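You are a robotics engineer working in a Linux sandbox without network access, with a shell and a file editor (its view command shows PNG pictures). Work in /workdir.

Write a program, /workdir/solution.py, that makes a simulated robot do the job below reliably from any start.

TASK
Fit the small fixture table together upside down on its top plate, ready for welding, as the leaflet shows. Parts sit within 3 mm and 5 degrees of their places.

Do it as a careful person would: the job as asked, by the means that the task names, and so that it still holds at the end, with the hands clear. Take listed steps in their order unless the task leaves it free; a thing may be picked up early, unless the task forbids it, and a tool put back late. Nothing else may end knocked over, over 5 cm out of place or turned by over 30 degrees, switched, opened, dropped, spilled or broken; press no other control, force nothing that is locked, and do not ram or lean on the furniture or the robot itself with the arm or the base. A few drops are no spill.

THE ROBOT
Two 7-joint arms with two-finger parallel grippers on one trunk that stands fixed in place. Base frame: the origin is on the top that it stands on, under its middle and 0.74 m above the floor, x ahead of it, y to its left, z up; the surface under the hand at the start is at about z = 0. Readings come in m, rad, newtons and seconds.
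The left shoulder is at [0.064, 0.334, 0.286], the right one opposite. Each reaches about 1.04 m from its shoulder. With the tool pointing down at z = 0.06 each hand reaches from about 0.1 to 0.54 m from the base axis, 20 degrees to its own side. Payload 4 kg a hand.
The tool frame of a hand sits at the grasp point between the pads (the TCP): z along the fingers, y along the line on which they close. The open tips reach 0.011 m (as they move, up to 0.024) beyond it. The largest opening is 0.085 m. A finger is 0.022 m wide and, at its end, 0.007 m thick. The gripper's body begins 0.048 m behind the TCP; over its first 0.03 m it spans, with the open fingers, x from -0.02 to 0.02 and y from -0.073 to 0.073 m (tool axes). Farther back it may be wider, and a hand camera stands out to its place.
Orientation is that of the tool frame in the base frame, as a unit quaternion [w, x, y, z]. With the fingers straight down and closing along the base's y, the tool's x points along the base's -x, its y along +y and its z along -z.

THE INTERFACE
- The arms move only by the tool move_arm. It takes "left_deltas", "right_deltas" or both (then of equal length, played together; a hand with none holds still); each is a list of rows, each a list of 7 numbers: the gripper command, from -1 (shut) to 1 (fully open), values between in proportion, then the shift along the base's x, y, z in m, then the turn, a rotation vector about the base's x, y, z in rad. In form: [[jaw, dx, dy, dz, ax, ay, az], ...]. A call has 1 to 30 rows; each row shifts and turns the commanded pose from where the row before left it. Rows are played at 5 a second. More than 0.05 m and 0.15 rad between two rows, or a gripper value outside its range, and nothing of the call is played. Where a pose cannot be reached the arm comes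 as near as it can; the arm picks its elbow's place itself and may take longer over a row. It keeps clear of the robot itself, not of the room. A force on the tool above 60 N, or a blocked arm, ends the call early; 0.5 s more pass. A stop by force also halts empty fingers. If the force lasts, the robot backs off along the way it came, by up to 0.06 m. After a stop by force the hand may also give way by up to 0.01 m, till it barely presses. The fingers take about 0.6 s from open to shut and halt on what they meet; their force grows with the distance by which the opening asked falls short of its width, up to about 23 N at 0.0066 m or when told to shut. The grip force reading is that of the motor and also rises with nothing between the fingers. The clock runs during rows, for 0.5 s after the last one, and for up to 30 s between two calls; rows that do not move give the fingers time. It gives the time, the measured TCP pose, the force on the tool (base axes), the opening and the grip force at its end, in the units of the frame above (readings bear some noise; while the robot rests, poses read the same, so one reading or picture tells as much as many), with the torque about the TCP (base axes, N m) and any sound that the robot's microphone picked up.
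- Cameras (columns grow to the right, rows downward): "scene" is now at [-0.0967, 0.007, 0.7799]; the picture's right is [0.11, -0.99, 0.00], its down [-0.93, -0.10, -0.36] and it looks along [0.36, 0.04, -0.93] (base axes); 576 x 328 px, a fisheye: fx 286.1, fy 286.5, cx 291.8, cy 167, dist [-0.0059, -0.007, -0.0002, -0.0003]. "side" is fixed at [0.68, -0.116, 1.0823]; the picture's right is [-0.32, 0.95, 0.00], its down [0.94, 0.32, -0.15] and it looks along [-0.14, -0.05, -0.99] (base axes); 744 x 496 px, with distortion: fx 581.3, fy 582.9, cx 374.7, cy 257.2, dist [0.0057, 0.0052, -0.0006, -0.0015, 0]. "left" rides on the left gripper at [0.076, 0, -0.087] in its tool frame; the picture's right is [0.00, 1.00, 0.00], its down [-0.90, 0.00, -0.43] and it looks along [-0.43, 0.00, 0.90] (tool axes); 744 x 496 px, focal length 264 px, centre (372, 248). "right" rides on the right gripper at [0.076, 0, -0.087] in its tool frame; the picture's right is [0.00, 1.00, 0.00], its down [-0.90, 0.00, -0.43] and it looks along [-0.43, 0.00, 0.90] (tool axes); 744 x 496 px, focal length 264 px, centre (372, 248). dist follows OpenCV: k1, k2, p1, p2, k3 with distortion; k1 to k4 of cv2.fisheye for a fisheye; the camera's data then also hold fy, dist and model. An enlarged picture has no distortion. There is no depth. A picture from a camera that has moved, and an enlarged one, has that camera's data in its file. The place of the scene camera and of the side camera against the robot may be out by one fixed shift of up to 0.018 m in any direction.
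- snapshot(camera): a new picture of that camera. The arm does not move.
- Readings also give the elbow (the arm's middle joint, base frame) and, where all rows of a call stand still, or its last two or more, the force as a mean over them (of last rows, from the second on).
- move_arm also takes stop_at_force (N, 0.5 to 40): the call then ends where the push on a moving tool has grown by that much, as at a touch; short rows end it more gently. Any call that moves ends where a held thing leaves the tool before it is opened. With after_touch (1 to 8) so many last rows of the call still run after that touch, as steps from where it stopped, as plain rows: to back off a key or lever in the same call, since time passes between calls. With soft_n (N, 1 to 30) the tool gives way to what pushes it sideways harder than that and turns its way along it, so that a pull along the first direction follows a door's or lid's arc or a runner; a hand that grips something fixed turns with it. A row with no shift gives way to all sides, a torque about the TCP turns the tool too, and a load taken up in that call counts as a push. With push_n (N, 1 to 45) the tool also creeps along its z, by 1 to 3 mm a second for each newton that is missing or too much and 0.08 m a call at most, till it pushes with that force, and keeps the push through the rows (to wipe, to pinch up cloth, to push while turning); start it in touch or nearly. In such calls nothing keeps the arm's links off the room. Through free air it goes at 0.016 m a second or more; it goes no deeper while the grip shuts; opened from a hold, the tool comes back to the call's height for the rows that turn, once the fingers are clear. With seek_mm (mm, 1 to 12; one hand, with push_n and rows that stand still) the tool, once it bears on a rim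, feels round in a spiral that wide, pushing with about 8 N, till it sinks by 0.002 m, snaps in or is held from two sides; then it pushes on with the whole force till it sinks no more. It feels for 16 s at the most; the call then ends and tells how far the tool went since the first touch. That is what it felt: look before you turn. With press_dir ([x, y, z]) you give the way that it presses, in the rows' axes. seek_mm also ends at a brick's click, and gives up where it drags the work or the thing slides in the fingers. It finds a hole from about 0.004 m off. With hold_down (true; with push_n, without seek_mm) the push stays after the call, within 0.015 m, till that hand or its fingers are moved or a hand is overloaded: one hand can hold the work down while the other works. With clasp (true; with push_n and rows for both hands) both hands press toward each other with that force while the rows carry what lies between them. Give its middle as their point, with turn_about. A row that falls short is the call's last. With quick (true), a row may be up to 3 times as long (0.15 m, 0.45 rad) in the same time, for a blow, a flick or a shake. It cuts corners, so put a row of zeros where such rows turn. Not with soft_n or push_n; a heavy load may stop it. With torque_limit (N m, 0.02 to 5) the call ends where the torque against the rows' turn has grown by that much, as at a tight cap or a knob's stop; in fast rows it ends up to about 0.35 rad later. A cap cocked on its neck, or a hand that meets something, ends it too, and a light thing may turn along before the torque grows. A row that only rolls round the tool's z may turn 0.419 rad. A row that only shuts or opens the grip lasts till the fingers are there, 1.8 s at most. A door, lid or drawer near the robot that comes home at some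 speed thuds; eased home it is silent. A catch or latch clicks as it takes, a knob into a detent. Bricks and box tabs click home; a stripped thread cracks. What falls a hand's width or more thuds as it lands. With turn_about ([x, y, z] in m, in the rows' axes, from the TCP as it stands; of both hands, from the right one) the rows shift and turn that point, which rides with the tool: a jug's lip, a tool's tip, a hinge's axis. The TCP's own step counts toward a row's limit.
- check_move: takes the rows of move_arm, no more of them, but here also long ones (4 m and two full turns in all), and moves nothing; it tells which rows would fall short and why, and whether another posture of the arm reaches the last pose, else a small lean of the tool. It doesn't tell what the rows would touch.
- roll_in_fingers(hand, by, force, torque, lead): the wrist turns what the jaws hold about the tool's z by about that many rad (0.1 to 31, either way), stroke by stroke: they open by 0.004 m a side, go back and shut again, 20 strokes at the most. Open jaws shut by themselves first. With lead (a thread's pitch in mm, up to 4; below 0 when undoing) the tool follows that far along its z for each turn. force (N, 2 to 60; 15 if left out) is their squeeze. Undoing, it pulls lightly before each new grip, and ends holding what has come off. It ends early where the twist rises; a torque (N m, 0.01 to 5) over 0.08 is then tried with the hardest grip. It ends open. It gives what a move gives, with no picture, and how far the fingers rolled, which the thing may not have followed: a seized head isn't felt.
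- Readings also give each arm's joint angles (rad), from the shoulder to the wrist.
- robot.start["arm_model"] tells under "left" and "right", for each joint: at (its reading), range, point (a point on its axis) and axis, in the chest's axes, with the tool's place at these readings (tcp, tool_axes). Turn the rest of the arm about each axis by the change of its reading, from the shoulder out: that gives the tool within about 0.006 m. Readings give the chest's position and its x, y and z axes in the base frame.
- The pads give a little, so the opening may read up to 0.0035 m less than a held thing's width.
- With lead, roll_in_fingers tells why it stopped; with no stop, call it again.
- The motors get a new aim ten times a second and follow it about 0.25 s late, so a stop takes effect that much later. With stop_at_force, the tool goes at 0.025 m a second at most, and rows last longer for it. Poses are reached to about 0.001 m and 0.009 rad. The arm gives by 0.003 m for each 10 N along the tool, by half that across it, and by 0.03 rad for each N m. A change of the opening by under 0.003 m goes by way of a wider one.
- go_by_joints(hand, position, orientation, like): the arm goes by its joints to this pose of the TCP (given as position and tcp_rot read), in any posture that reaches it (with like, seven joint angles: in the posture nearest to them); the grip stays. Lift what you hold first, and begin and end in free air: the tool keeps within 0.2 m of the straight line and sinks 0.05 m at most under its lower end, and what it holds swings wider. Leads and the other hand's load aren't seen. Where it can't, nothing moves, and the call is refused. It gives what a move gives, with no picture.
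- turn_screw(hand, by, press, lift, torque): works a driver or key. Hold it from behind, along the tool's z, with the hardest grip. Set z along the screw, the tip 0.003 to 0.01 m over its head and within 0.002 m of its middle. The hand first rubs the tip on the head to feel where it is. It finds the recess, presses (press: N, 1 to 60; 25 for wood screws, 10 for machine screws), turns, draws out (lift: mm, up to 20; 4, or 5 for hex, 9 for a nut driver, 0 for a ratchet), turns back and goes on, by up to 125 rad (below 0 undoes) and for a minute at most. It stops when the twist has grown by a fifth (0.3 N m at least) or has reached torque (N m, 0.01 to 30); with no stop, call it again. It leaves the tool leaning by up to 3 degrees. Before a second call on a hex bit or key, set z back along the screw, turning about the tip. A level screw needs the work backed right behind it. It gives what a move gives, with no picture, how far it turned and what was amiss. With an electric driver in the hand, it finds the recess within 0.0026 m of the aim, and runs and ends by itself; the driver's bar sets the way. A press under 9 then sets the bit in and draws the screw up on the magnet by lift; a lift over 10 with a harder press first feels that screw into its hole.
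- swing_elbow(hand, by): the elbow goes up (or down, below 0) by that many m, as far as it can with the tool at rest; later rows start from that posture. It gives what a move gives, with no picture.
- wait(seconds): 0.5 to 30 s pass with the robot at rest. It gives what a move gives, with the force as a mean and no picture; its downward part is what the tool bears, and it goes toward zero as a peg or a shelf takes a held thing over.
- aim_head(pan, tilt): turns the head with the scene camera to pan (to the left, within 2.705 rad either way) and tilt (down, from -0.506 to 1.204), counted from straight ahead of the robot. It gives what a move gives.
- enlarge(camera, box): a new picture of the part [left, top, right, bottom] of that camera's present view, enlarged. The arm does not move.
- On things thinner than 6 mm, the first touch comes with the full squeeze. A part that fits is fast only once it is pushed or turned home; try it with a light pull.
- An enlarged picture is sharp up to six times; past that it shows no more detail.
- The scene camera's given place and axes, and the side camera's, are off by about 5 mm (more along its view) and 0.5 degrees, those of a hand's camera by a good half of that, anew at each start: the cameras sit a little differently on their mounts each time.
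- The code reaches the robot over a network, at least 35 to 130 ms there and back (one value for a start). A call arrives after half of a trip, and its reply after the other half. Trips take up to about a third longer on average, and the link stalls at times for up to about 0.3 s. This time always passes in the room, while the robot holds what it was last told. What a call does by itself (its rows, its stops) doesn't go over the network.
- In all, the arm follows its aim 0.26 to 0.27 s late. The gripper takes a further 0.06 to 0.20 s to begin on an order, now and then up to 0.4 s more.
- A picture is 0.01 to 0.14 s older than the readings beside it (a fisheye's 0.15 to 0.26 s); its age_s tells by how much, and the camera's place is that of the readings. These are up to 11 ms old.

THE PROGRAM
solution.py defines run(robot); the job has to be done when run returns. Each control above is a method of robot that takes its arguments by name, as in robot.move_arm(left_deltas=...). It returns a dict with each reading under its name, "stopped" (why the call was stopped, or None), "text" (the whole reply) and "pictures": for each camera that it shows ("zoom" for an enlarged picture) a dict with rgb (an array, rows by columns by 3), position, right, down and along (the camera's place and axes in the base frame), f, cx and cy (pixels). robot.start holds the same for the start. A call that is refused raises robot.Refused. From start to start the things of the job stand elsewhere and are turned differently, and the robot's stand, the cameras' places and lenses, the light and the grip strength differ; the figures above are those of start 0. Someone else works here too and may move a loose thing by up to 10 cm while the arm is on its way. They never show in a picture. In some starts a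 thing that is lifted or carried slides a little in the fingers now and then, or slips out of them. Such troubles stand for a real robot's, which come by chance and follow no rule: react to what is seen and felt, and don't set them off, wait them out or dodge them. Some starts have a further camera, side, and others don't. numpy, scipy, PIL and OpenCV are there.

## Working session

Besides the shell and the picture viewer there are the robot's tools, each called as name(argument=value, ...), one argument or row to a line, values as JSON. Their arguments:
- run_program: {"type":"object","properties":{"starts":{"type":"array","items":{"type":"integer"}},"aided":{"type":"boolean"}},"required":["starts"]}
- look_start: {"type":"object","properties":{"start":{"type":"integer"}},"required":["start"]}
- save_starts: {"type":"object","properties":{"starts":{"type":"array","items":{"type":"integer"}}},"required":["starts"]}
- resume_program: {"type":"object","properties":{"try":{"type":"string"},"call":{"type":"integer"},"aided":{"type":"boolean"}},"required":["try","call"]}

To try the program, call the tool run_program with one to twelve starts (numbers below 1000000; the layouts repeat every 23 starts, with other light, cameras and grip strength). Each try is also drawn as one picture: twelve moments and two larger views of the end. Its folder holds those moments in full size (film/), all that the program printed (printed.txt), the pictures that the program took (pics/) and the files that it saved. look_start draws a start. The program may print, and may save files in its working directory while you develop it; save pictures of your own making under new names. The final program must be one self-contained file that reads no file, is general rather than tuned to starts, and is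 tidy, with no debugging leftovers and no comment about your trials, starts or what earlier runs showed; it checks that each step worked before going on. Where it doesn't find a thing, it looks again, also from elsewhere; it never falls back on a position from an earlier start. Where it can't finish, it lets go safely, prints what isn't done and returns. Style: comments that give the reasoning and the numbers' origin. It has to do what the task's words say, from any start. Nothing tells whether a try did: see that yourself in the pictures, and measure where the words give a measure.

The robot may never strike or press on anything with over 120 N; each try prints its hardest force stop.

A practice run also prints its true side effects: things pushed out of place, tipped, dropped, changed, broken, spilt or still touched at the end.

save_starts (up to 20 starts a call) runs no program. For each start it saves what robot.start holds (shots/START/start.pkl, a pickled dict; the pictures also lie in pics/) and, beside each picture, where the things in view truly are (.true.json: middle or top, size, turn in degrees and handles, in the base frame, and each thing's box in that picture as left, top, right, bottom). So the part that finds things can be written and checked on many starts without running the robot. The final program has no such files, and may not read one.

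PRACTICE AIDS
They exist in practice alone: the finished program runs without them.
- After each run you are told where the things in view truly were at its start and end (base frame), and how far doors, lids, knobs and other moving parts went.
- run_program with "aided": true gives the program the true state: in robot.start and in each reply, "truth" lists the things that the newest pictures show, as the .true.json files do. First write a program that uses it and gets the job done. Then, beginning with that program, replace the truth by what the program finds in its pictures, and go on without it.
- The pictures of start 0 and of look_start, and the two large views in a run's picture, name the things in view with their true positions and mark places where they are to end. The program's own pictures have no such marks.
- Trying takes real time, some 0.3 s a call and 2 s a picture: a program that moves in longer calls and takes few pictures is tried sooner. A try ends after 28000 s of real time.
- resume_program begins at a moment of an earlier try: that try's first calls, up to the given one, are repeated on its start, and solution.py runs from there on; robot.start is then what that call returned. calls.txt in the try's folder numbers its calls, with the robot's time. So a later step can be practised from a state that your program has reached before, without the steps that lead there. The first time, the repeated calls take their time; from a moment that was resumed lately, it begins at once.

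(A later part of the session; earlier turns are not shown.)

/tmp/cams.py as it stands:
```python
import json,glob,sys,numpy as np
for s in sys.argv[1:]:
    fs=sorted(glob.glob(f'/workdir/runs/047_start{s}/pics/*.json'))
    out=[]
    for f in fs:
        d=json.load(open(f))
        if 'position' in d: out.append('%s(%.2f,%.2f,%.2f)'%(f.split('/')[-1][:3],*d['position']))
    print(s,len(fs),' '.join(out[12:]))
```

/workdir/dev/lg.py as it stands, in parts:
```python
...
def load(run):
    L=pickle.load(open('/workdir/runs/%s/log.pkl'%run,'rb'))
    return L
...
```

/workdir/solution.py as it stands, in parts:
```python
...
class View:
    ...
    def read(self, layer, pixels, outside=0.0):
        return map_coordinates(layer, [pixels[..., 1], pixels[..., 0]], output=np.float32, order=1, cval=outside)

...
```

```bash
cd /workdir; sed -n 1,175p dev/s/10_geom.py; cat dev/s/20_vision.py
```

```text
import contextlib
import copy
import functools
import itertools
from collections import namedtuple

import cv2
import numpy as np
from scipy.ndimage import gaussian_filter1d, map_coordinates
from scipy.optimize import linprog, minimize
from scipy.spatial.transform import Rotation

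# ---------------------------------------------------------------- poses

UP = np.array([0.0, 0.0, 1.0])


def unit(v):
    v = np.asarray(v, float)
    return v / (np.linalg.norm(v, axis=-1, keepdims=True) + 1e-12)


def turn(v):
    return cv2.Rodrigues(np.array(v, float))[0]


def rotvec(R):
    return Rotation.from_matrix(R).as_rotvec()


def wrap(angle):
    return (angle + np.pi) % (2 * np.pi) - np.pi


def heading(angle):
    return np.array([np.cos(angle), np.sin(angle), 0.0])


def bearing(v):
    return np.arctan2(v[1], v[0])


def at_height(p, z):
    return np.array([p[0], p[1], z])


class Pose:
    """A place p and axes R (columns); a @ b chains two poses, a(points) maps points."""

    def __init__(self, p=(0, 0, 0), R=np.eye(3)):
        self.p, self.R = np.array(p, float), np.array(R, float)

    def __matmul__(self, other):
        return Pose(self(other.p), self.R @ other.R)

    def __call__(self, points):
        return np.asarray(points) @ self.R.T + self.p

    def __add__(self, shift):
        return Pose(self.p + shift, self.R)

    def inverse(self):
        return Pose(-self.p @ self.R, self.R.T)

    def nudged(self, x):
        """Shifted by x[:3] and turned by x[3:], both in its own axes."""
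        return self @ Pose(x[:3], turn(x[3:]))


def level(p, yaw):
    return Pose(p, turn(yaw * UP))


def rolled(angle, about_z=0.0):
    """A turn about the line along x at that height."""
    return Pose(about_z * UP, turn((angle, 0, 0))) @ Pose(-about_z * UP)


ENDWISE = (Pose(), level((0, 0, 0), np.pi))     # every part is the same when turned end for end


# ---------------------------------------------------------------- the parts

class Shape:
    """A solid made of boxes (x0, x1, y0, y1, z0, z1), with points along its edges.

    Own axes: x along the part, y through it, z up as it is to stand; origin in its middle.
    """

    def __init__(self, name, colour, boxes):
        self.name, self.colour = name, colour
        self.boxes = np.array(boxes, float).reshape(-1, 3, 2)
        self.low, self.high = self.boxes[..., 0].min(0), self.boxes[..., 1].max(0)
        self.corners = np.array([corner for box in self.boxes for corner in itertools.product(*box)])
        rows = []
        for box, axis in itertools.product(self.boxes, range(3)):
            i, j = (axis + 1) % 3, (axis + 2) % 3
            count = max(3, round(np.ptp(box[axis]) / 0.005))
            for a, b, t in itertools.product((0, 1), (0, 1), (np.arange(count) + 0.5) / count):
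                point = np.empty(3)
                point[[axis, i, j]] = box[axis, 0] + t * np.ptp(box[axis]), box[i, a], box[j, b]
                rows.append((point, (2 * a - 1) * np.eye(3)[i], (2 * b - 1) * np.eye(3)[j]))
        rows = np.array(rows)
        # Where another box carries one of the two faces on, the edge is only a seam.
        step = 1e-4 * (rows[:, 1] - rows[:, 2])
        real = (self.distance(rows[:, 0] + step) > 0) & (self.distance(rows[:, 0] - step) > 0)
        self.edges = rows[real]         # point, and the normals of the two faces that meet there
        self.skin = rows[real, 0]

    def distance(self, points):
        gap = np.maximum(self.boxes[..., 0] - points[:, None], points[:, None] - self.boxes[..., 1])
        return np.linalg.norm(np.maximum(gap, 0), axis=2).min(1)


def rib_shape(name, length, tab_at, notches_at, notched_top):
    """4 mm sheet, 36 mm high on two tabs of 22 x 4 mm; notches of 5 x 18 mm."""
    cuts = sorted([-length / 2, length / 2]
                  + [s * n + d for n in notches_at for s in (-1, 1) for d in (-0.0025, 0.0025)])
    plain, notched = ((-0.016, 0.002), (0.002, 0.02))[::1 if notched_top else -1]
    outline = ([(cuts[0], cuts[-1], *plain)] + [(a, b, *notched) for a, b in zip(cuts[::2], cuts[1::2])]
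               + [(s * tab_at - 0.011, s * tab_at + 0.011, -0.02, -0.016) for s in (-1, 1)])
    shape = Shape(name, 'steel', [(a, b, -0.002, 0.002, c, d) for a, b, c, d in outline])
    # The mouth of each notch is chamfered by 2 mm, so its corners lie that far off.
    x, _, z = shape.edges[:, 0].T
    off = x - np.sign(x) * np.where(np.abs(x) < np.mean(notches_at), *notches_at)
    depth = np.abs(z - (0.02 if notched_top else -0.016))
    mouth = np.abs(off) < 0.0046 - np.minimum(depth, 0.0022)
    corner = mouth & (depth < 1e-6) & (np.abs(shape.edges[:, 1:, 0]).sum(1) > 0)
    shape.edges[corner, 0, 0] += 0.002 * np.sign(off[corner])
    shape.edges = shape.edges[corner | ~mouth]
    return shape


LONG_AT = (0.0565, 0.092)       # inner and outer long ribs, from the plate's middle
SHORT_AT = (0.1015, 0.137)      # inner and outer short ribs
POST_AT = 0.07425               # a frame's two posts, from its middle
HOLES = list(itertools.product((-0.075, -0.025, 0.025, 0.075), (-0.025, 0.025)))    # in the plate, from its middle
LONG = rib_shape('long rib', 0.296, 0.060, SHORT_AT, True)
SHORT = rib_shape('short rib', 0.206, 0.026, LONG_AT, False)
FRAME = Shape('leg frame', 'red', [(-0.0971, 0.0971, -0.015, 0.015, 0.0275, 0.0575)]
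              + [(x - 0.015, x + 0.015, -0.015, 0.015, -0.0575, 0.0275) for x in (-POST_AT, POST_AT)])


def row_shape(rib):
    """Four ribs as they stand in a full rack."""
    row = Shape(rib.name, rib.colour, [box + [[0], [y], [0]] for y in SLOTS for box in rib.boxes])
    row.edges = np.concatenate([rib.edges + np.outer((1, 0, 0), (0, y, 0)) for y in SLOTS])
    return row


def plate_shape():
    """Only the top face's rims: slots of 23 x 5 mm for the tabs, and eight holes of 16 mm."""
    shape = Shape('plate', 'steel', [(-0.15, 0.15, -0.105, 0.105, -0.0025, 0.0025)])
    rows = [row for row in shape.edges if row[1:, 2].sum() > 0]
    slots = ([(0.060, y, 0.0115, 0.0025) for y in LONG_AT] + [(x, 0.026, 0.0025, 0.0115) for x in SHORT_AT])
    for signs in itertools.product((-1, 1), (-1, 1), (1,)):
        for (x, y, a, b), side in itertools.product(slots, (-1, 1)):
            for t in np.linspace(-1, 1, 9 if a > b else 3)[1:-1]:
                rows.append(np.array([(x + t * a, y + side * b, 0.0025), UP, (0, -side, 0)]) * signs)
            for t in np.linspace(-1, 1, 9 if b > a else 3)[1:-1]:
                rows.append(np.array([(x + side * a, y + t * b, 0.0025), UP, (-side, 0, 0)]) * signs)
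    for (x, y), angle in itertools.product(HOLES, np.arange(20) * np.pi / 10):
        rows.append([0.008 * heading(angle) + (x, y, 0.0025), UP, -heading(angle)])
    shape.edges = np.array(rows)
    return shape


def rack_shape(comb_at):
    """Two combs, 18 mm high and with four slots 45 mm apart, joined by two low rails."""
    teeth = [(-0.0865, -0.0705), (-0.0645, -0.0255), (-0.0195, 0.0195), (0.0255, 0.0645), (0.0705, 0.0865)]
    return Shape('rack', 'brown',
                 [(x - 0.006, x + 0.006, *tooth, 0, COMB_TOP) for x in (-comb_at, comb_at) for tooth in teeth]
                 + [(-comb_at, comb_at, y - 0.006, y + 0.006, 0, 0.008) for y in (-0.0805, 0.0805)])


# ---------------------------------------------------------------- seeing

Match = namedtuple('Match', 'overall lengthwise cross')


def ramp(value, low, high):
    return np.clip((value - low) / (high - low), 0, 1)


class View:
    """One picture without distortion: its camera, and how much each pixel looks like a part."""

    def __init__(self, picture, correction=np.zeros(6), opening=None):
        axes = np.column_stack([picture['right'], picture['down'], picture['along']])
        self.given = Pose(picture['position'], Rotation.from_matrix(axes).as_matrix())
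        self.camera = self.given.nudged(correction)
        self.f = picture['f']
        self.centre = np.array([picture['cx'], picture['cy']]) - 0.5    # pixels counted at their middles
        # The cameras' colour casts differ, so each picture is balanced to make the bench's wood
        # (its commonest warm colour) come out as 160 : 133 : 94. Steel is then grey or bluish.
        rgb = picture['rgb'].astype(np.float32) + 6
        r, g, b = rgb.reshape(-1, 3).T
        wood = (r > 1.3 * b) & (r * b < 1.02 * g * g) & (g > 60)
        if wood.mean() > 0.03:
            rgb *= np.float32((160, 133, 94) / np.median(rgb.reshape(-1, 3)[wood], axis=0))
        r, g, b = np.log(cv2.GaussianBlur(rgb, (0, 0), 0.6)).transpose(2, 0, 1)
        self.rgb = rgb
        self.mask = {'steel': ramp(r - b, 0.42, 0.16), 'red': ramp(r - g - 0.6 * (g - b), 0.15, 0.38)}
        self.wood = np.uint8((np.abs(r - b - 0.56) < 0.16) & (np.abs(r - g - 0.2) < 0.09) & (g > np.log(50)))
        self.paper = (np.abs(r - b - 0.13) < 0.17) & (b > np.log(120))      # bright, and a little warm
        self.clear = np.ones(r.shape, np.uint8)
        if opening is not None:
            self.blank_fingers(opening)

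    def blank_fingers(self, opening):
        """The gripper's outline in its own camera, as tangents from the optical axis."""
        inner = opening / 2 / 0.125
        finger = [(inner - 0.015, 0.06), (inner + 0.13, 0.06), (inner + 0.24, 0.28), (inner + 0.47, 0.28),
                  (inner + 1.3, 0.85), (inner + 1.3, 1.1), (-0.1, 1.1), (-0.1, 0.68), (inner - 0.015, 0.68)]
        for side in (-1, 1):
            cv2.fillPoly(self.clear, [np.int32(self.centre + self.f * np.array(finger) * (side, 1))], 0)

    def lit(self):
        """The same view without its deep shadows: under a quarter of the wood's brightness, edges fade out."""
        view = copy.copy(self)
        view.clear = self.clear * (cv2.dilate(cv2.GaussianBlur(self.rgb[..., 1], (0, 0), 1), np.ones((3, 3))) > 30)
        return view

    def project(self, points, camera=None):
        x = (camera or self.camera).inverse()(points)
        return self.centre + self.f * x[..., :2] / np.maximum(x[..., 2:], 1e-3)

    def read(self, layer, pixels, outside=0.0):
        return map_coordinates(layer, [pixels[..., 1], pixels[..., 0]], output=np.float32, order=1, cval=outside)

    def shows(self, points):
        return self.read(self.clear, self.project(points)) > 0.99

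    def outline(self, thing, others, creases=False):
        """The thing's edge points in sight (own axes); for each the outward normal in the picture,
        whether it is on the rim of the thing's image, and whether its edge runs lengthwise."""
        shape, eye = thing.shape, thing.pose.inverse()(self.camera.p)
        point, first, second = shape.edges.transpose(1, 0, 2)
        sight, along = eye - point, np.cross(first, second)
        facing = np.array([(sight * first).sum(1) > 0, (sight * second).sum(1) > 0])
        rim = facing[0] != facing[1]
        out = unit(np.cross(along, sight))
        out *= np.sign((out * (first + second)).sum(1, keepdims=True))
        world = thing.pose(point + 3e-4 * (first + second))
        # Edges on the bench are left out: their shadows would shift them. The plate's model has none.
        use = (rim | (creases & facing.all(0))) & ((world[:, 2] > 0.002) | (shape is PLATE)) & self.shows(world)
        for other in [thing, *others]:
            use[use] = other.meets(world[use], self.camera.p) == 1
        if shape is FRAME:
            # The tubes' long corners are rounded to 3 mm; the outline runs inside the sharp corner.
            rounded = np.abs(np.where(point[:, 2] > 0.027, along[:, 0], along[:, 2]))
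            point = point + 0.003 * rounded[:, None] * (out - first - second)
        point, along, out = point[use], along[use], out[use]
        pixel = self.project(thing.pose(point))
        normal = unit(self.project(thing.pose(point + 1e-4 * along)) - pixel)[:, ::-1] * (-1, 1)
        normal *= np.sign(((self.project(thing.pose(point + 1e-4 * out)) - pixel) * normal).sum(1, keepdims=True))
        return point, normal, rim[use], np.abs(along[:, 0]) > 0.7

    def seek(self, thing, point, normal, rim, reach):
        """Seeks each edge point within reach (m) across its edge; gives the pixels, and which were found."""
        pixel, mask = self.project(thing.pose(point)), self.mask[thing.shape.colour]
        span = max(1.5, reach * self.f / np.linalg.norm(self.camera.p - thing.pose.p))
        steps = np.arange(-round(2 * span) - 6, round(2 * span) + 7) / 2
        probes = (pixel[:, None, None] + steps[:, None, None] * normal[:, None, None]
                  + np.array([-1, 0, 1])[:, None] * (normal[:, ::-1] * (-1, 1))[:, None, None])

        def slope(layer, blur):
            return gaussian_filter1d(self.read(layer, probes, np.nan).mean(2), blur, 1, order=1, mode='nearest')

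        strength = np.nan_to_num(np.sqrt(sum(slope(self.rgb[..., c], 1.3) ** 2 for c in range(3))))
        # Of the peaks, prefer a near one, and on a rim one where the part's colour ends.
        leaving = np.nan_to_num(-slope(mask, 2.5)) * 7 * rim[:, None]
        peak = (strength >= np.roll(strength, 1, 1)) & (strength > np.roll(strength, -1, 1)) & (np.abs(steps) <= span)
        merit = peak * np.sqrt(strength) * np.maximum(0, 0.3 + leaving) * np.exp(-0.5 * (steps / span) ** 2)
        best, rows = np.clip(merit.argmax(1), 1, len(steps) - 2), np.arange(len(point))
        before, top, after = (strength[rows, best + k] for k in (-1, 0, 1))
        shift = steps[best] + 0.25 * (before - after) / np.minimum(before - 2 * top + after, -1e-6)
        pixel = pixel + shift[:, None] * normal
        # Just inside the edge there must be the part's colour, unless that face is too dark to show any.
        inside, outside = (self.read(self.rgb[..., 1], pixel + side * normal) for side in (-1.2, 1.2))
        fits = (self.read(mask, pixel - 1.2 * normal) > 0.4) | (inside < np.minimum(80, 0.7 * outside))
        return pixel, (merit.max(1, initial=0) > 0) & (top > 3) & fits

    def cover(self, thing):
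        """The pixels that the thing covers, and two more all round."""
        layer = np.zeros(self.clear.shape, np.uint8)
        for box in thing.pose(thing.shape.corners).reshape(-1, 8, 3):
            if self.camera.inverse()(box)[:, 2].min() > 0.02:
                cv2.fillConvexPoly(layer, cv2.convexHull(np.int32(np.round(self.project(box)))), 1)
        return cv2.dilate(layer, np.ones((5, 5))) > 0

    def unexplained(self, shape, known):
        """How much each pixel looks like a part of that shape that is not among the known things."""
        layer = self.mask[shape.colour].copy()
        r, g, b = np.log(cv2.GaussianBlur(self.rgb, (0, 0), 0.6)).transpose(2, 0, 1)
        if shape is SHORT:
            layer *= ramp(b - r, 0.12, 0.28)        # blued steel; the plate and the long ribs are grey
        for thing in known:
            cover = self.cover(thing)
            if thing.shape is PLATE and shape is LONG and cover.any():
                # Lit alike, a long rib is about twice as bright as the plate round it.
                ground = cv2.medianBlur(np.uint8(40 * np.where(cover, g, np.median(g[cover]))), 81) / 40
                layer[cover] *= ramp(g - ground, 0.12, 0.35)[cover]
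            elif thing.shape in (shape, LEAFLET, COLUMN) or (thing.shape is SHORT and shape is LONG):
                layer[cover] = np.minimum(layer[cover], 0.3)
        return np.where(self.clear, layer, 0.3)

    def ridges(self, distance):
        """How much each pixel looks like the top edge of a rib at that distance: a bright line of steel."""
        size = 2 * round(0.005 * self.f / distance) + 1
        lines = cv2.morphologyEx(np.log(self.rgb[..., 2]), cv2.MORPH_TOPHAT, np.ones((size, size)))
        return ramp(lines, 0.05, 0.5)

    def bars(self, shape, height, around, radius, count, layer=None):
        """Rough poses of the shape's main bar, lying level at that height near a point.

        The picture is laid flat at that height and turned in steps; a bar has the part's colour
        along its core, and not on its flanks nor past its ends. A rib's flanks are taken halfway
        to its neighbours in the rack, 45 mm away. The plate is also told by the wood in its holes,
        which shows whatever stands on it.
        """
        core, flank = {PLATE: (0.095, 0.118), FRAME: (0.011, 0.034)}.get(shape, (0.001, 0.0225))
        cell = 0.005 if shape is PLATE else 0.002
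        half = round((radius + shape.high[0] + 0.03) / cell)
        axis = np.arange(-half, half + 1) * cell
        grid = np.stack([*np.meshgrid(around[0] + axis, around[1] + axis), np.full((len(axis),) * 2, height)], -1)
        layer = np.where(self.clear, self.mask[shape.colour], 0.4) if layer is None else layer
        flat = self.read(layer, self.project(grid), 0.4)
        length, width, aside = (round(v / cell) for v in (shape.high[0] - 0.004, core, flank))
        beyond, too_far, hits = round((shape.high[0] + 0.022) / cell), np.hypot(axis, axis[:, None]) > radius, []
        for yaw in np.radians(np.arange(0, 180, 1.5)):
            turned = cv2.warpAffine(flat, cv2.getRotationMatrix2D((half, half), np.degrees(yaw), 1), flat.shape)
            body, strip, end = (cv2.blur(turned, (2 * a + 1, 2 * b + 1))
                                for a, b in ((length, width), (length, 1), (3, max(1, width))))
            score = (body - 0.35 * (np.roll(strip, aside, 0) + np.roll(strip, -aside, 0))
                     - 0.15 * (np.roll(end, beyond, 1) + np.roll(end, -beyond, 1)))
            if shape is PLATE:
                holes = [np.roll(turned, (round(y / cell), round(x / cell)), (0, 1)) for x, y in HOLES]
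                score += cv2.blur(turned, (round(0.2 / cell) + 1, round(0.1 / cell) + 1)) - np.mean(holes, axis=0)
            score[too_far] = 0
            for row, col in np.argwhere((score > 0.35) & (score == cv2.dilate(score, np.ones((9, 25))))):
                hits.append((score[row, col], yaw, axis[col], axis[row]))
        poses = []
        for _, yaw, x, y in sorted(hits, reverse=True)[:100 * count]:
            pose = level(at_height(around, height), yaw) @ Pose((x, y, 0))
            if len(poses) < count and not any(in_line(pose, other, 0.02) for other in poses):
                poses.append(pose)
        return poses


def slide(thing, views, others, reach):
    """The thing's pose, shifted lengthwise to where its ends and notches best part its colour from the rest.

    On the plate all is steel, so a step in brightness counts too (in full from 30 grey levels).
    """
    shifts = np.arange(-reach, reach, 0.0005)
    score = -np.abs(shifts)
    for view in views:
        point, normal, _, lengthwise = view.outline(thing, others)
        pixel = view.project(thing.pose(point[~lengthwise] + shifts[:, None, None] * (1, 0, 0)))
        out, mask, green = normal[~lengthwise], view.mask[thing.shape.colour], view.rgb[..., 1]
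        score += (view.read(mask, pixel - 2 * out, 0.5) - view.read(mask, pixel + 2 * out, 0.5)).sum(1)
        score += ramp(np.abs(view.read(green, pixel - out) - view.read(green, pixel + out)), 0, 30).sum(1)
    return thing.pose @ Pose((shifts[score.argmax()], 0, 0))


def fit(thing, views, others, give, reach=0.004, calibrate=False):
    """Moves the thing till its edges lie on those in the views.

    give: how far its pose may be off (shifts and turns in its own axes). With calibrate, the
    common error of the views' camera mount is solved for as well and put into the views.
    Returns the shares of its edges that lie within a pixel of those seen.
    """
    start, x = thing.pose, np.zeros(12 if calibrate else 6)
    spread = np.r_[give, [0.005] * 3, [0.01] * 3][:len(x)]      # the mount: as stated for the robot
    for span in (reach, reach / 2, reach / 4, 0, 0):
        seen, lengthwise, hit = [], [], []
        for view in views:
            point, normal, rim, runs = view.outline(thing, others, span == 0 and 'rib' in thing.shape.name)
            pixel, found = view.seek(thing, point, normal, rim, span)
            seen.append((view, point[found], pixel[found], normal[found]))
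            lengthwise += list(runs)
            hit += list(found)

        def misses(x):
            pose = start.nudged(x[:6])
            return np.concatenate([((view.project(pose(point), view.given.nudged(x[6:]) if calibrate else None)
                                     - pixel) * normal).sum(1) for view, point, pixel, normal in seen])

        # Robust weights, scaled to the span: a miss of a third of it counts half.
        scale = max(0.4, span * views[0].f / np.linalg.norm(views[0].camera.p - start.p) / 3)
        for _ in range(4):
            miss = misses(x)
            slopes = np.column_stack([(misses(x + 1e-6 * e) - miss) / 1e-6 for e in np.eye(len(x))])
            weighted = slopes.T / (scale ** 2 + miss ** 2) / 4      # neighbouring points err together
            x -= np.linalg.solve(weighted @ slopes + np.diag(spread ** -2.0), weighted @ miss + x / spread ** 2)
        thing.pose = start.nudged(x[:6])
        if calibrate:
            for view in views:
                view.camera = view.given.nudged(x[6:])
    lengthwise, hit = np.array(lengthwise, bool), np.array(hit, bool)
    hit[hit.copy()] = np.abs(misses(x)) < 1
    groups = (hit, 20), (hit[lengthwise], 20), (hit[~lengthwise], 6)        # fewer points than that prove little
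    return Match(*(some.sum() / max(least, len(some)) for some, least in groups))


def centre_line(views, layers, pose, shape, blur):
    """The straight line near a rough level pose along which all views have the most of their layers."""
    stations, size = np.linspace(-0.85, 0.85, 13), 2 if shape is FRAME else 1
    across, heights = size * np.linspace(-0.03, 0.03, 21), size * np.linspace(0, 0.075, 26)
    grid = level(at_height(pose.p, 0), bearing(pose.R[:, 0]))(
        np.stack(np.meshgrid(stations * shape.high[0], across, heights, indexing='ij'), -1))
    volume = sum(view.read(cv2.GaussianBlur(layer, (0, 0), blur * view.f / np.linalg.norm(view.camera.p - pose.p)),
                           view.project(grid), 0.3) for view, layer in zip(views, layers))
    a, h, b, k = np.indices(volume.shape[1:] * 2).reshape(4, -1)        # both ends' cells
    total = sum(cut[np.int32(a + t * (b - a) + 0.5), np.int32(h + t * (k - h) + 0.5)]
                for t, cut in zip(np.linspace(0, 1, len(stations)), volume))
    best = total.argmax()
    first, last = grid[0, a[best], h[best]], grid[-1, b[best], k[best]]
    along = unit(last - first)
    side = unit(np.cross(UP, along))
    return Pose((first + last) / 2, np.column_stack([along, side, np.cross(along, side)]))
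```

run_program(
  starts=[87,89,90,93,94,95,96,97,98,101,102,115],
)

```text
start 87: the program ran to its end; ended at 444 s after 357 calls; force stops 0; side effects: none; picture: runs/048_start87/film.png
truly, at the start (base frame, m): long rib middle [0.817, 0.175, 0.024], turned -90.0 degrees; short rib middle [0.217, 0.135, 0.024], turned -90.0 degrees; long rib middle [0.772, 0.175, 0.024], turned -90.0 degrees; short rib middle [0.172, 0.135, 0.024], turned -90.0 degrees; long rib middle [0.727, 0.175, 0.024], turned -90.0 degrees; short rib middle [0.127, 0.135, 0.024], turned -90.0 degrees; long rib middle [0.682, 0.175, 0.024], turned -90.0 degrees; short rib middle [0.082, 0.135, 0.024], turned -90.0 degrees; red leg frame middle [0.516, 0.304, 0.058], turned -162.0 degrees; red leg frame middle [0.239, 0.319, 0.058], turned 21.0 degrees; leaflet middle [0.514, -0.188, 0.133], turned 178.0 degrees; slotted top plate middle [0.45, 0.135, 0.003], turned -180.0 degrees
truly, at the end (base frame, m): long rib middle [0.45, 0.227, 0.021], turned -180.0 degrees; short rib middle [0.349, 0.135, 0.021], turned -90.0 degrees; long rib middle [0.45, 0.043, 0.021], turned 0.0 degrees; short rib middle [0.551, 0.135, 0.021], turned -90.0 degrees; long rib middle [0.45, 0.191, 0.021], turned 0.0 degrees; short rib middle [0.313, 0.135, 0.021], turned -90.0 degrees; long rib middle [0.45, 0.078, 0.021], turned 0.0 degrees; short rib middle [0.587, 0.135, 0.021], turned -90.0 degrees; red leg frame middle [0.331, 0.135, 0.063], turned 90.0 degrees; red leg frame middle [0.569, 0.135, 0.063], turned -90.0 degrees; slotted top plate middle [0.45, 0.135, 0.003], turned -180.0 degrees; leaflet middle [0.514, -0.188, 0.133], turned 178.0 degrees
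All ten parts are seen at their places.

start 89: the program ran to its end; ended at 488 s after 372 calls; force stops 0; side effects: none; picture: runs/048_start89/film.png
truly, at the start (base frame, m): long rib middle [0.817, 0.175, 0.024], turned -90.0 degrees; short rib middle [0.217, 0.135, 0.024], turned -90.0 degrees; long rib middle [0.772, 0.175, 0.024], turned -90.0 degrees; short rib middle [0.172, 0.135, 0.024], turned -90.0 degrees; long rib middle [0.727, 0.175, 0.024], turned -90.0 degrees; short rib middle [0.127, 0.135, 0.024], turned -90.0 degrees; long rib middle [0.682, 0.175, 0.024], turned -90.0 degrees; short rib middle [0.082, 0.135, 0.024], turned -90.0 degrees; red leg frame middle [0.53, 0.32, 0.058], turned -165.0 degrees; red leg frame middle [0.282, 0.303, 0.058], turned 8.0 degrees; leaflet middle [0.349, -0.168, 0.133], turned 173.0 degrees; slotted top plate middle [0.45, 0.135, 0.003], turned -180.0 degrees
truly, at the end (base frame, m): long rib middle [0.45, 0.227, 0.021], turned 180.0 degrees; short rib middle [0.349, 0.135, 0.021], turned -90.0 degrees; long rib middle [0.45, 0.043, 0.021], turned 0.0 degrees; short rib middle [0.552, 0.135, 0.021], turned -90.0 degrees; long rib middle [0.45, 0.191, 0.021], turned 0.0 degrees; short rib middle [0.313, 0.135, 0.021], turned -90.0 degrees; long rib middle [0.45, 0.078, 0.021], turned 0.0 degrees; short rib middle [0.587, 0.135, 0.021], turned -90.0 degrees; red leg frame middle [0.331, 0.134, 0.063], turned 90.0 degrees; red leg frame middle [0.57, 0.135, 0.063], turned -90.0 degrees; slotted top plate middle [0.45, 0.135, 0.003], turned 180.0 degrees; leaflet middle [0.349, -0.168, 0.133], turned 173.0 degrees
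All ten parts are seen at their places.

start 90: the program ran to its end; ended at 464 s after 380 calls; force stops 0; side effects: none; picture: runs/048_start90/film.png
truly, at the start (base frame, m): long rib middle [0.817, 0.175, 0.024], turned -90.0 degrees; short rib middle [0.217, 0.135, 0.024], turned -90.0 degrees; long rib middle [0.772, 0.175, 0.024], turned -90.0 degrees; short rib middle [0.172, 0.135, 0.024], turned -90.0 degrees; long rib middle [0.727, 0.175, 0.024], turned -90.0 degrees; short rib middle [0.127, 0.135, 0.024], turned -90.0 degrees; long rib middle [0.682, 0.175, 0.024], turned -90.0 degrees; short rib middle [0.082, 0.135, 0.024], turned -90.0 degrees; red leg frame middle [0.529, 0.297, 0.058], turned 174.0 degrees; red leg frame middle [0.306, 0.323, 0.058], turned 10.0 degrees; leaflet middle [0.368, -0.094, 0.133], turned 177.0 degrees; slotted top plate middle [0.45, 0.135, 0.003], turned -180.0 degrees
truly, at the end (base frame, m): long rib middle [0.45, 0.227, 0.021], turned -180.0 degrees; short rib middle [0.349, 0.135, 0.021], turned -90.0 degrees; long rib middle [0.45, 0.043, 0.021], turned 0.0 degrees; short rib middle [0.552, 0.135, 0.021], turned -90.0 degrees; long rib middle [0.45, 0.191, 0.021], turned 0.0 degrees; short rib middle [0.313, 0.135, 0.021], turned -90.0 degrees; long rib middle [0.45, 0.078, 0.021], turned 0.0 degrees; short rib middle [0.587, 0.135, 0.021], turned -90.0 degrees; red leg frame middle [0.331, 0.135, 0.063], turned 90.0 degrees; red leg frame middle [0.57, 0.136, 0.063], turned -90.0 degrees; slotted top plate middle [0.45, 0.135, 0.003], turned 180.0 degrees; leaflet middle [0.368, -0.094, 0.133], turned 177.0 degrees
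All ten parts are seen at their places.

start 93: the program ran to its end; ended at 514 s after 391 calls; force stops 0; side effects: none; picture: runs/048_start93/film.png
truly, at the start (base frame, m): long rib middle [0.817, 0.175, 0.024], turned -90.0 degrees; short rib middle [0.217, 0.135, 0.024], turned -90.0 degrees; long rib middle [0.772, 0.175, 0.024], turned -90.0 degrees; short rib middle [0.172, 0.135, 0.024], turned -90.0 degrees; long rib middle [0.728, 0.175, 0.024], turned -90.0 degrees; short rib middle [0.127, 0.135, 0.024], turned -90.0 degrees; long rib middle [0.683, 0.175, 0.024], turned -90.0 degrees; short rib middle [0.083, 0.135, 0.024], turned -90.0 degrees; red leg frame middle [0.545, 0.317, 0.058], turned 167.0 degrees; red leg frame middle [0.238, 0.312, 0.058], turned -15.0 degrees; leaflet middle [0.536, -0.139, 0.133], turned -176.0 degrees; slotted top plate middle [0.45, 0.135, 0.003], turned -180.0 degrees
truly, at the end (base frame, m): long rib middle [0.45, 0.227, 0.021], turned -180.0 degrees; short rib middle [0.348, 0.135, 0.021], turned -90.0 degrees; long rib middle [0.45, 0.043, 0.021], turned 0.0 degrees; short rib middle [0.551, 0.135, 0.021], turned -90.0 degrees; long rib middle [0.45, 0.191, 0.021], turned 0.0 degrees; short rib middle [0.313, 0.135, 0.021], turned -90.0 degrees; long rib middle [0.45, 0.078, 0.021], turned 0.0 degrees; short rib middle [0.587, 0.135, 0.021], turned -90.0 degrees; red leg frame middle [0.331, 0.134, 0.063], turned 90.0 degrees; red leg frame middle [0.569, 0.134, 0.063], turned -90.0 degrees; slotted top plate middle [0.45, 0.135, 0.003], turned 180.0 degrees; leaflet middle [0.536, -0.139, 0.133], turned -176.0 degrees
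All ten parts are seen at their places.

start 94: the program ran to its end; ended at 601 s after 456 calls; force stops 0; side effects: none; picture: runs/048_start94/film.png
truly, at the start (base frame, m): long rib middle [0.817, 0.175, 0.024], turned -90.0 degrees; short rib middle [0.217, 0.135, 0.024], turned -90.0 degrees; long rib middle [0.772, 0.175, 0.024], turned -90.0 degrees; short rib middle [0.172, 0.135, 0.024], turned -90.0 degrees; long rib middle [0.727, 0.175, 0.024], turned -90.0 degrees; short rib middle [0.127, 0.135, 0.024], turned -90.0 degrees; long rib middle [0.682, 0.175, 0.024], turned -90.0 degrees; short rib middle [0.082, 0.135, 0.024], turned -90.0 degrees; red leg frame middle [0.527, 0.341, 0.058], turned 163.0 degrees; red leg frame middle [0.233, 0.323, 0.058], turned 161.0 degrees; leaflet middle [0.381, -0.136, 0.133], turned 170.0 degrees; slotted top plate middle [0.45, 0.135, 0.003], turned -180.0 degrees
truly, at the end (base frame, m): long rib middle [0.45, 0.227, 0.021], turned 180.0 degrees; short rib middle [0.349, 0.135, 0.021], turned -90.0 degrees; long rib middle [0.45, 0.043, 0.021], turned 0.0 degrees; short rib middle [0.552, 0.135, 0.021], turned -90.0 degrees; long rib middle [0.45, 0.192, 0.021], turned 0.0 degrees; short rib middle [0.313, 0.135, 0.021], turned -90.0 degrees; long rib middle [0.45, 0.078, 0.021], turned 0.0 degrees; short rib middle [0.587, 0.135, 0.021], turned -90.0 degrees; red leg frame middle [0.332, 0.136, 0.063], turned 90.0 degrees; red leg frame middle [0.57, 0.136, 0.063], turned 90.0 degrees; slotted top plate middle [0.45, 0.135, 0.003], turned -180.0 degrees; leaflet middle [0.381, -0.136, 0.133], turned 170.0 degrees
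All ten parts are seen at their places.

start 95: the program ran to its end; ended at 524 s after 416 calls; force stops 0; side effects: none; picture: runs/048_start95/film.png
truly, at the start (base frame, m): long rib middle [0.817, 0.175, 0.024], turned -90.0 degrees; short rib middle [0.217, 0.135, 0.024], turned -90.0 degrees; long rib middle [0.772, 0.175, 0.024], turned -90.0 degrees; short rib middle [0.172, 0.135, 0.024], turned -90.0 degrees; long rib middle [0.727, 0.175, 0.024], turned -90.0 degrees; short rib middle [0.127, 0.135, 0.024], turned -90.0 degrees; long rib middle [0.682, 0.175, 0.024], turned -90.0 degrees; short rib middle [0.082, 0.135, 0.024], turned -90.0 degrees; red leg frame middle [0.558, 0.319, 0.058], turned 13.0 degrees; red leg frame middle [0.321, 0.323, 0.058], turned 18.0 degrees; leaflet middle [0.477, -0.129, 0.133], turned 177.0 degrees; slotted top plate middle [0.45, 0.135, 0.003], turned -180.0 degrees
truly, at the end (base frame, m): long rib middle [0.45, 0.227, 0.021], turned -180.0 degrees; short rib middle [0.348, 0.135, 0.021], turned -90.0 degrees; long rib middle [0.45, 0.043, 0.021], turned 0.0 degrees; short rib middle [0.551, 0.135, 0.021], turned -90.0 degrees; long rib middle [0.45, 0.191, 0.021], turned 0.0 degrees; short rib middle [0.313, 0.135, 0.021], turned -90.0 degrees; long rib middle [0.45, 0.078, 0.021], turned 0.0 degrees; short rib middle [0.587, 0.135, 0.021], turned -90.0 degrees; red leg frame middle [0.33, 0.135, 0.063], turned -90.0 degrees; red leg frame middle [0.569, 0.135, 0.063], turned -90.0 degrees; slotted top plate middle [0.45, 0.135, 0.003], turned -180.0 degrees; leaflet middle [0.477, -0.129, 0.133], turned 177.0 degrees
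All ten parts are seen at their places.

start 96: the program ran to its end; ended at 434 s after 327 calls; force stops 0; side effects: none; picture: runs/048_start96/film.png
truly, at the start (base frame, m): long rib middle [0.817, 0.175, 0.024], turned -90.0 degrees; short rib middle [0.217, 0.135, 0.024], turned -90.0 degrees; long rib middle [0.772, 0.175, 0.024], turned -90.0 degrees; short rib middle [0.172, 0.135, 0.024], turned -90.0 degrees; long rib middle [0.727, 0.175, 0.024], turned -90.0 degrees; short rib middle [0.127, 0.135, 0.024], turned -90.0 degrees; long rib middle [0.682, 0.175, 0.024], turned -90.0 degrees; short rib middle [0.082, 0.135, 0.024], turned -90.0 degrees; red leg frame middle [0.503, 0.317, 0.058], turned 178.0 degrees; red leg frame middle [0.226, 0.281, 0.058], turned 174.0 degrees; leaflet middle [0.452, -0.182, 0.133], turned -169.0 degrees; slotted top plate middle [0.45, 0.135, 0.003], turned -180.0 degrees
truly, at the end (base frame, m): long rib middle [0.45, 0.227, 0.021], turned 180.0 degrees; short rib middle [0.349, 0.135, 0.021], turned -90.0 degrees; long rib middle [0.45, 0.043, 0.021], turned 0.0 degrees; short rib middle [0.551, 0.135, 0.021], turned -90.0 degrees; long rib middle [0.45, 0.191, 0.021], turned 0.0 degrees; short rib middle [0.313, 0.135, 0.021], turned -90.0 degrees; long rib middle [0.45, 0.079, 0.021], turned 0.0 degrees; short rib middle [0.587, 0.135, 0.021], turned -90.0 degrees; red leg frame middle [0.332, 0.135, 0.063], turned 90.0 degrees; red leg frame middle [0.57, 0.134, 0.063], turned 90.0 degrees; slotted top plate middle [0.45, 0.135, 0.003], turned -180.0 degrees; leaflet middle [0.452, -0.182, 0.133], turned -169.0 degrees
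All ten parts are seen at their places.

start 97: the program ran to its end; ended at 504 s after 354 calls; force stops 0; side effects: none; picture: runs/048_start97/film.png
truly, at the start (base frame, m): long rib middle [0.817, 0.175, 0.024], turned -90.0 degrees; short rib middle [0.217, 0.135, 0.024], turned -90.0 degrees; long rib middle [0.772, 0.175, 0.024], turned -90.0 degrees; short rib middle [0.172, 0.135, 0.024], turned -90.0 degrees; long rib middle [0.727, 0.175, 0.024], turned -90.0 degrees; short rib middle [0.127, 0.135, 0.024], turned -90.0 degrees; long rib middle [0.682, 0.175, 0.024], turned -90.0 degrees; short rib middle [0.082, 0.135, 0.024], turned -90.0 degrees; red leg frame middle [0.556, 0.289, 0.058], turned -12.0 degrees; red leg frame middle [0.311, 0.312, 0.058], turned -29.0 degrees; leaflet middle [0.526, -0.116, 0.133], turned -173.0 degrees; slotted top plate middle [0.45, 0.135, 0.003], turned -180.0 degrees
truly, at the end (base frame, m): long rib middle [0.45, 0.227, 0.021], turned -180.0 degrees; short rib middle [0.348, 0.135, 0.021], turned -90.0 degrees; long rib middle [0.45, 0.043, 0.021], turned 0.0 degrees; short rib middle [0.551, 0.135, 0.021], turned -90.0 degrees; long rib middle [0.45, 0.191, 0.021], turned 0.0 degrees; short rib middle [0.313, 0.135, 0.021], turned 90.0 degrees; long rib middle [0.45, 0.078, 0.021], turned 0.0 degrees; short rib middle [0.587, 0.135, 0.021], turned 90.0 degrees; red leg frame middle [0.569, 0.134, 0.063], turned -90.0 degrees; red leg frame middle [0.33, 0.134, 0.063], turned -90.0 degrees; slotted top plate middle [0.45, 0.135, 0.003], turned -180.0 degrees; leaflet middle [0.526, -0.116, 0.133], turned -173.0 degrees
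All ten parts are seen at their places.

start 98: the program ran to its end; ended at 416 s after 326 calls; force stops 0; side effects: none; picture: runs/048_start98/film.png
truly, at the start (base frame, m): long rib middle [0.817, 0.175, 0.024], turned -90.0 degrees; short rib middle [0.217, 0.135, 0.024], turned -90.0 degrees; long rib middle [0.772, 0.175, 0.024], turned -90.0 degrees; short rib middle [0.172, 0.135, 0.024], turned -90.0 degrees; long rib middle [0.728, 0.175, 0.024], turned -90.0 degrees; short rib middle [0.127, 0.135, 0.024], turned -90.0 degrees; long rib middle [0.683, 0.175, 0.024], turned -90.0 degrees; short rib middle [0.083, 0.135, 0.024], turned -90.0 degrees; red leg frame middle [0.538, 0.317, 0.058], turned 158.0 degrees; red leg frame middle [0.276, 0.301, 0.058], turned -164.0 degrees; leaflet middle [0.492, -0.154, 0.133], turned -171.0 degrees; slotted top plate middle [0.45, 0.135, 0.003], turned -180.0 degrees
truly, at the end (base frame, m): long rib middle [0.45, 0.227, 0.021], turned -180.0 degrees; short rib middle [0.349, 0.135, 0.021], turned -90.0 degrees; long rib middle [0.45, 0.043, 0.021], turned 0.0 degrees; short rib middle [0.552, 0.135, 0.021], turned -90.0 degrees; long rib middle [0.45, 0.191, 0.021], turned 0.0 degrees; short rib middle [0.313, 0.135, 0.021], turned -90.0 degrees; long rib middle [0.45, 0.078, 0.021], turned 0.0 degrees; short rib middle [0.587, 0.135, 0.021], turned -90.0 degrees; red leg frame middle [0.332, 0.135, 0.063], turned 90.0 degrees; red leg frame middle [0.57, 0.134, 0.063], turned 90.0 degrees; slotted top plate middle [0.45, 0.135, 0.003], turned 180.0 degrees; leaflet middle [0.492, -0.154, 0.133], turned -171.0 degrees
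All ten parts are seen at their places.

start 101: the program ran to its end; ended at 424 s after 335 calls; force stops 0; side effects: none; picture: runs/048_start101/film.png
truly, at the start (base frame, m): long rib middle [0.817, 0.175, 0.024], turned -90.0 degrees; short rib middle [0.217, 0.135, 0.024], turned -90.0 degrees; long rib middle [0.772, 0.175, 0.024], turned -90.0 degrees; short rib middle [0.172, 0.135, 0.024], turned -90.0 degrees; long rib middle [0.727, 0.175, 0.024], turned -90.0 degrees; short rib middle [0.127, 0.135, 0.024], turned -90.0 degrees; long rib middle [0.682, 0.175, 0.024], turned -90.0 degrees; short rib middle [0.082, 0.135, 0.024], turned -90.0 degrees; red leg frame middle [0.55, 0.298, 0.058], turned 171.0 degrees; red leg frame middle [0.24, 0.33, 0.058], turned 169.0 degrees; leaflet middle [0.546, -0.158, 0.133], turned -174.0 degrees; slotted top plate middle [0.45, 0.135, 0.003], turned -180.0 degrees
truly, at the end (base frame, m): long rib middle [0.45, 0.227, 0.021], turned 180.0 degrees; short rib middle [0.349, 0.135, 0.021], turned -90.0 degrees; long rib middle [0.45, 0.043, 0.021], turned 0.0 degrees; short rib middle [0.552, 0.135, 0.021], turned -90.0 degrees; long rib middle [0.45, 0.192, 0.021], turned 0.0 degrees; short rib middle [0.313, 0.135, 0.021], turned -90.0 degrees; long rib middle [0.45, 0.078, 0.021], turned 0.0 degrees; short rib middle [0.587, 0.135, 0.021], turned -90.0 degrees; red leg frame middle [0.331, 0.135, 0.063], turned 90.0 degrees; red leg frame middle [0.57, 0.135, 0.063], turned 90.0 degrees; slotted top plate middle [0.45, 0.135, 0.003], turned 180.0 degrees; leaflet middle [0.546, -0.158, 0.133], turned -174.0 degrees
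All ten parts are seen at their places.

start 102: the program ran to its end; ended at 418 s after 321 calls; force stops 0; side effects: none; picture: runs/048_start102/film.png
truly, at the start (base frame, m): long rib middle [0.817, 0.175, 0.024], turned -90.0 degrees; short rib middle [0.217, 0.135, 0.024], turned -90.0 degrees; long rib middle [0.772, 0.175, 0.024], turned -90.0 degrees; short rib middle [0.172, 0.135, 0.024], turned -90.0 degrees; long rib middle [0.727, 0.175, 0.024], turned -90.0 degrees; short rib middle [0.127, 0.135, 0.024], turned -90.0 degrees; long rib middle [0.682, 0.175, 0.024], turned -90.0 degrees; short rib middle [0.082, 0.135, 0.024], turned -90.0 degrees; red leg frame middle [0.547, 0.32, 0.058], turned 162.0 degrees; red leg frame middle [0.284, 0.344, 0.058], turned -178.0 degrees; leaflet middle [0.357, -0.174, 0.133], turned 169.0 degrees; slotted top plate middle [0.45, 0.135, 0.003], turned -180.0 degrees
truly, at the end (base frame, m): long rib middle [0.45, 0.227, 0.021], turned -180.0 degrees; short rib middle [0.348, 0.135, 0.021], turned -90.0 degrees; long rib middle [0.45, 0.043, 0.021], turned 0.0 degrees; short rib middle [0.551, 0.135, 0.021], turned -90.0 degrees; long rib middle [0.45, 0.191, 0.021], turned 0.0 degrees; short rib middle [0.313, 0.135, 0.021], turned -90.0 degrees; long rib middle [0.45, 0.078, 0.021], turned 0.0 degrees; short rib middle [0.587, 0.135, 0.021], turned -90.0 degrees; red leg frame middle [0.331, 0.134, 0.063], turned 90.0 degrees; red leg frame middle [0.57, 0.134, 0.063], turned 90.0 degrees; slotted top plate middle [0.45, 0.135, 0.003], turned -180.0 degrees; leaflet middle [0.357, -0.174, 0.133], turned 169.0 degrees
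All ten parts are seen at their places.

start 115: the program ran to its end; ended at 473 s after 392 calls; force stops 0; side effects: none; picture: runs/048_start115/film.png
truly, at the start (base frame, m): long rib middle [0.702, -0.454, 0.024], turned -135.0 degrees; short rib middle [0.249, -0.058, 0.024], turned -135.0 degrees; long rib middle [0.67, -0.422, 0.024], turned -135.0 degrees; short rib middle [0.217, -0.027, 0.024], turned -135.0 degrees; long rib middle [0.638, -0.391, 0.024], turned -135.0 degrees; short rib middle [0.186, 0.005, 0.024], turned -135.0 degrees; long rib middle [0.606, -0.359, 0.024], turned -135.0 degrees; short rib middle [0.154, 0.037, 0.024], turned -135.0 degrees; red leg frame middle [0.559, -0.111, 0.058], turned 121.0 degrees; red leg frame middle [0.299, 0.136, 0.058], turned 120.0 degrees; leaflet middle [0.293, -0.53, 0.133], turned 123.0 degrees; slotted top plate middle [0.414, -0.223, 0.003], turned 135.0 degrees
truly, at the end (base frame, m): long rib middle [0.348, -0.288, 0.021], turned 135.0 degrees; short rib middle [0.485, -0.294, 0.021], turned -135.0 degrees; long rib middle [0.479, -0.157, 0.021], turned 135.0 degrees; short rib middle [0.341, -0.151, 0.021], turned -135.0 degrees; long rib middle [0.373, -0.262, 0.021], turned 135.0 degrees; short rib middle [0.51, -0.319, 0.021], turned -135.0 degrees; long rib middle [0.453, -0.182, 0.021], turned 135.0 degrees; short rib middle [0.316, -0.126, 0.021], turned -135.0 degrees; red leg frame middle [0.498, -0.306, 0.063], turned -135.0 degrees; red leg frame middle [0.328, -0.138, 0.063], turned 45.0 degrees; slotted top plate middle [0.414, -0.223, 0.003], turned 135.0 degrees; leaflet middle [0.293, -0.53, 0.133], turned 123.0 degrees
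All ten parts are seen at their places.
```

```bash
cd /workdir; cat > /tmp/cnt.py <<'E'
import json,glob,numpy as np
for d in sorted(glob.glob('/workdir/runs/04[78]_start*')):
    fs=[f for f in sorted(glob.glob(d+'/pics/*.json')) if f.endswith(('left.json','right.json')) and '000_' not in f]
    ps=[(f.split('/')[-1][:3],np.array(json.load(open(f))['position'])) for f in fs][7:]
    s=''.join('h' if p[2]<0.23 else 'H' if p[2]>0.385 else '.' for _,p in ps)
    print(d.split('/')[-1],len(ps),s,[n for n,p in ps if p[2]>0.385])
E
python /tmp/cnt.py; python - <<'E'
import re
s=open('/tmp/cams.py').read().replace('047','048'); open('/tmp/cams2.py','w').write(s)
E
python /tmp/cams2.py 94 95 93; cmp solution.py dev/final_v2.py && cmp solution.py runs/048_start115/solution.py && echo same; grep -n "open(\|import " solution.py; grep -niE "trial[s ]|start [0-9]|debug|todo" solution.py | grep "#\|\"\"\""
```

```text
047_start100 43 ..h...h...h...h...h...h...h...h............ []
047_start80 41 ..h...h...h...h...h...h...h...h.......... []
047_start81 41 ..h...h...h...h...h...h...h...h.......... []
047_start82 62 ..h...hH......hh...H......hh.....h...h...hhh...h...h.......... ['116', '217']
047_start83 55 ..hhh...h...h...H....hh...H....hh...h...h...h.......... ['218', '293']
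047_start84 40 .h...h...h...h...h...h...h...h.......... []
047_start85 43 ..h...h...hhh...h...h...h...h...h.......... []
047_start86 41 ..h...h...h...h...h...h...h...h.......... []
047_start88 41 ..h...h...h...h...h...h...h...h.......... []
047_start91 41 ..h...h...h...h...h...h...h...h.......... []
047_start92 40 .h...h...h...h...h...h...h...h.......... []
047_start99 56 .h...H......hh...hhh...h...h...h...h...h.........H...... ['109', '500']
048_start101 41 ..h...h...h...h...h...h...h...h.......... []
048_start102 40 .h...h...h...h...h...h...h...h.......... []
048_start115 42 .h...h...hhh...h...h...h...h...h.......... []
048_start87 45 ..h...h...h...h...h...h...h...h...H.......... ['325']
048_start89 43 ..h...h...h...h...h...hhh...h...h.......... []
048_start90 43 ..h...h...hhh...h...h...h...h...h.......... []
048_start93 46 .h...h...h...h...H...h...h...h...h............ ['193']
048_start94 48 .hhh...h...h...hhh...h...H...h...h...h.......... ['330']
048_start95 45 ..h...h...h...h...h...h...h...hhh............ []
048_start96 41 .h...h...h...h...h...h...h...h..........H ['364']
048_start97 42 ...h...h...h...h...h...h...h...h.......... []
048_start98 40 .h...h...h...h...h...h...h...h.......... []
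94 60 047(0.68,0.11,0.31) 059(0.54,0.08,0.20) 084(0.54,0.08,0.20) 096(0.53,0.08,0.20) 110(0.39,0.10,0.32) 115(0.51,0.16,0.32) 119(0.73,0.11,0.30) 131(0.53,0.19,0.20) 157(0.51,0.16,0.32) 161(0.39,0.10,0.32) 166(0.75,0.12,0.30) 176(0.54,0.04,0.20) 201(0.39,0.10,0.32) 205(0.51,0.16,0.33) 210(0.77,0.25,0.29) 220(0.57,0.23,0.16) 243(0.57,0.23,0.16) 254(0.56,0.23,0.16) 266(0.51,0.16,0.33) 270(0.39,0.10,0.33) 275(0.22,0.07,0.30) 284(0.35,0.05,0.20) 309(0.39,0.10,0.32) 313(0.51,0.16,0.32) 317(0.17,0.07,0.30) 330(0.28,0.14,0.40) 334(0.26,0.13,0.29) 339(0.08,0.12,0.29) 345(0.17,0.07,0.31) 354(0.55,0.04,0.19) 379(0.51,0.16,0.32) 383(0.39,0.10,0.33) 387(0.13,0.06,0.30) 396(0.31,0.04,0.19) 408(0.39,0.10,0.33) 412(0.51,0.16,0.33) 416(0.08,0.05,0.30) 426(0.59,0.04,0.19) 437(0.51,0.16,0.33) 441(0.39,0.10,0.33) 446(0.59,0.32,0.38) 455(0.33,0.06,0.27) 466(0.39,0.10,0.33) 471(0.51,0.16,0.33) 475(0.34,0.30,0.36) 484(0.57,0.04,0.26) 496(0.51,0.16,0.33) 500(0.39,0.10,0.33)
95 57 046(0.62,0.33,0.38) 063(0.68,0.11,0.30) 075(0.53,0.08,0.20) 089(0.39,0.10,0.33) 093(0.51,0.16,0.33) 098(0.73,0.11,0.30) 110(0.53,0.19,0.20) 122(0.51,0.16,0.33) 127(0.39,0.10,0.33) 131(0.75,0.11,0.30) 142(0.53,0.04,0.20) 154(0.39,0.10,0.33) 158(0.51,0.16,0.33) 163(0.76,0.25,0.30) 173(0.56,0.23,0.17) 185(0.51,0.16,0.33) 189(0.39,0.10,0.33) 193(0.22,0.07,0.31) 203(0.35,0.05,0.20) 215(0.39,0.10,0.33) 219(0.51,0.16,0.33) 224(0.17,0.07,0.31) 233(0.55,0.04,0.19) 264(0.51,0.15,0.32) 268(0.39,0.10,0.33) 272(0.13,0.07,0.30) 282(0.31,0.03,0.19) 294(0.39,0.10,0.33) 299(0.51,0.16,0.33) 303(0.08,0.06,0.30) 313(0.59,0.04,0.18) 335(0.59,0.03,0.18) 347(0.59,0.04,0.19) 359(0.51,0.16,0.33) 363(0.39,0.10,0.33) 369(0.62,0.33,0.38) 378(0.33,0.06,0.28) 390(0.39,0.10,0.33) 394(0.51,0.16,0.33) 398(0.38,0.34,0.38) 408(0.57,0.06,0.27) 429(0.57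,0.06,0.27) 441(0.57,0.06,0.28) 452(0.51,0.16,0.33) 456(0.39,0.10,0.33)
93 58 047(0.68,0.11,0.31) 059(0.53,0.08,0.20) 072(0.39,0.10,0.33) 076(0.51,0.16,0.33) 081(0.73,0.11,0.30) 093(0.53,0.19,0.20) 106(0.51,0.16,0.33) 110(0.39,0.10,0.33) 115(0.75,0.11,0.31) 127(0.53,0.04,0.20) 139(0.39,0.10,0.33) 143(0.51,0.16,0.33) 148(0.76,0.25,0.30) 159(0.56,0.23,0.18) 172(0.51,0.16,0.33) 176(0.39,0.10,0.33) 180(0.22,0.07,0.30) 193(0.34,0.14,0.40) 198(0.31,0.13,0.29) 203(0.12,0.13,0.29) 209(0.21,0.07,0.30) 219(0.35,0.05,0.20) 232(0.39,0.10,0.33) 236(0.51,0.16,0.33) 240(0.17,0.07,0.30) 250(0.55,0.04,0.19) 262(0.51,0.16,0.33) 266(0.39,0.10,0.33) 270(0.13,0.06,0.30) 280(0.31,0.03,0.19) 292(0.39,0.10,0.33) 296(0.51,0.16,0.33) 300(0.08,0.05,0.30) 310(0.59,0.04,0.18) 321(0.51,0.16,0.33) 326(0.39,0.10,0.33) 331(0.61,0.30,0.38) 340(0.33,0.06,0.28) 352(0.39,0.10,0.33) 356(0.51,0.16,0.33) 360(0.35,0.29,0.36) 370(0.57,0.04,0.26) 392(0.57,0.04,0.26) 403(0.57,0.04,0.26) 427(0.51,0.16,0.32) 432(0.39,0.10,0.33)
same
19:import contextlib
20:import copy
21:import functools
22:import itertools
23:from collections import namedtuple
25:import cv2
26:import numpy as np
27:from scipy.ndimage import gaussian_filter1d, map_coordinates
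28:from scipy.optimize import linprog, minimize
29:from scipy.spatial.transform import Rotation
```

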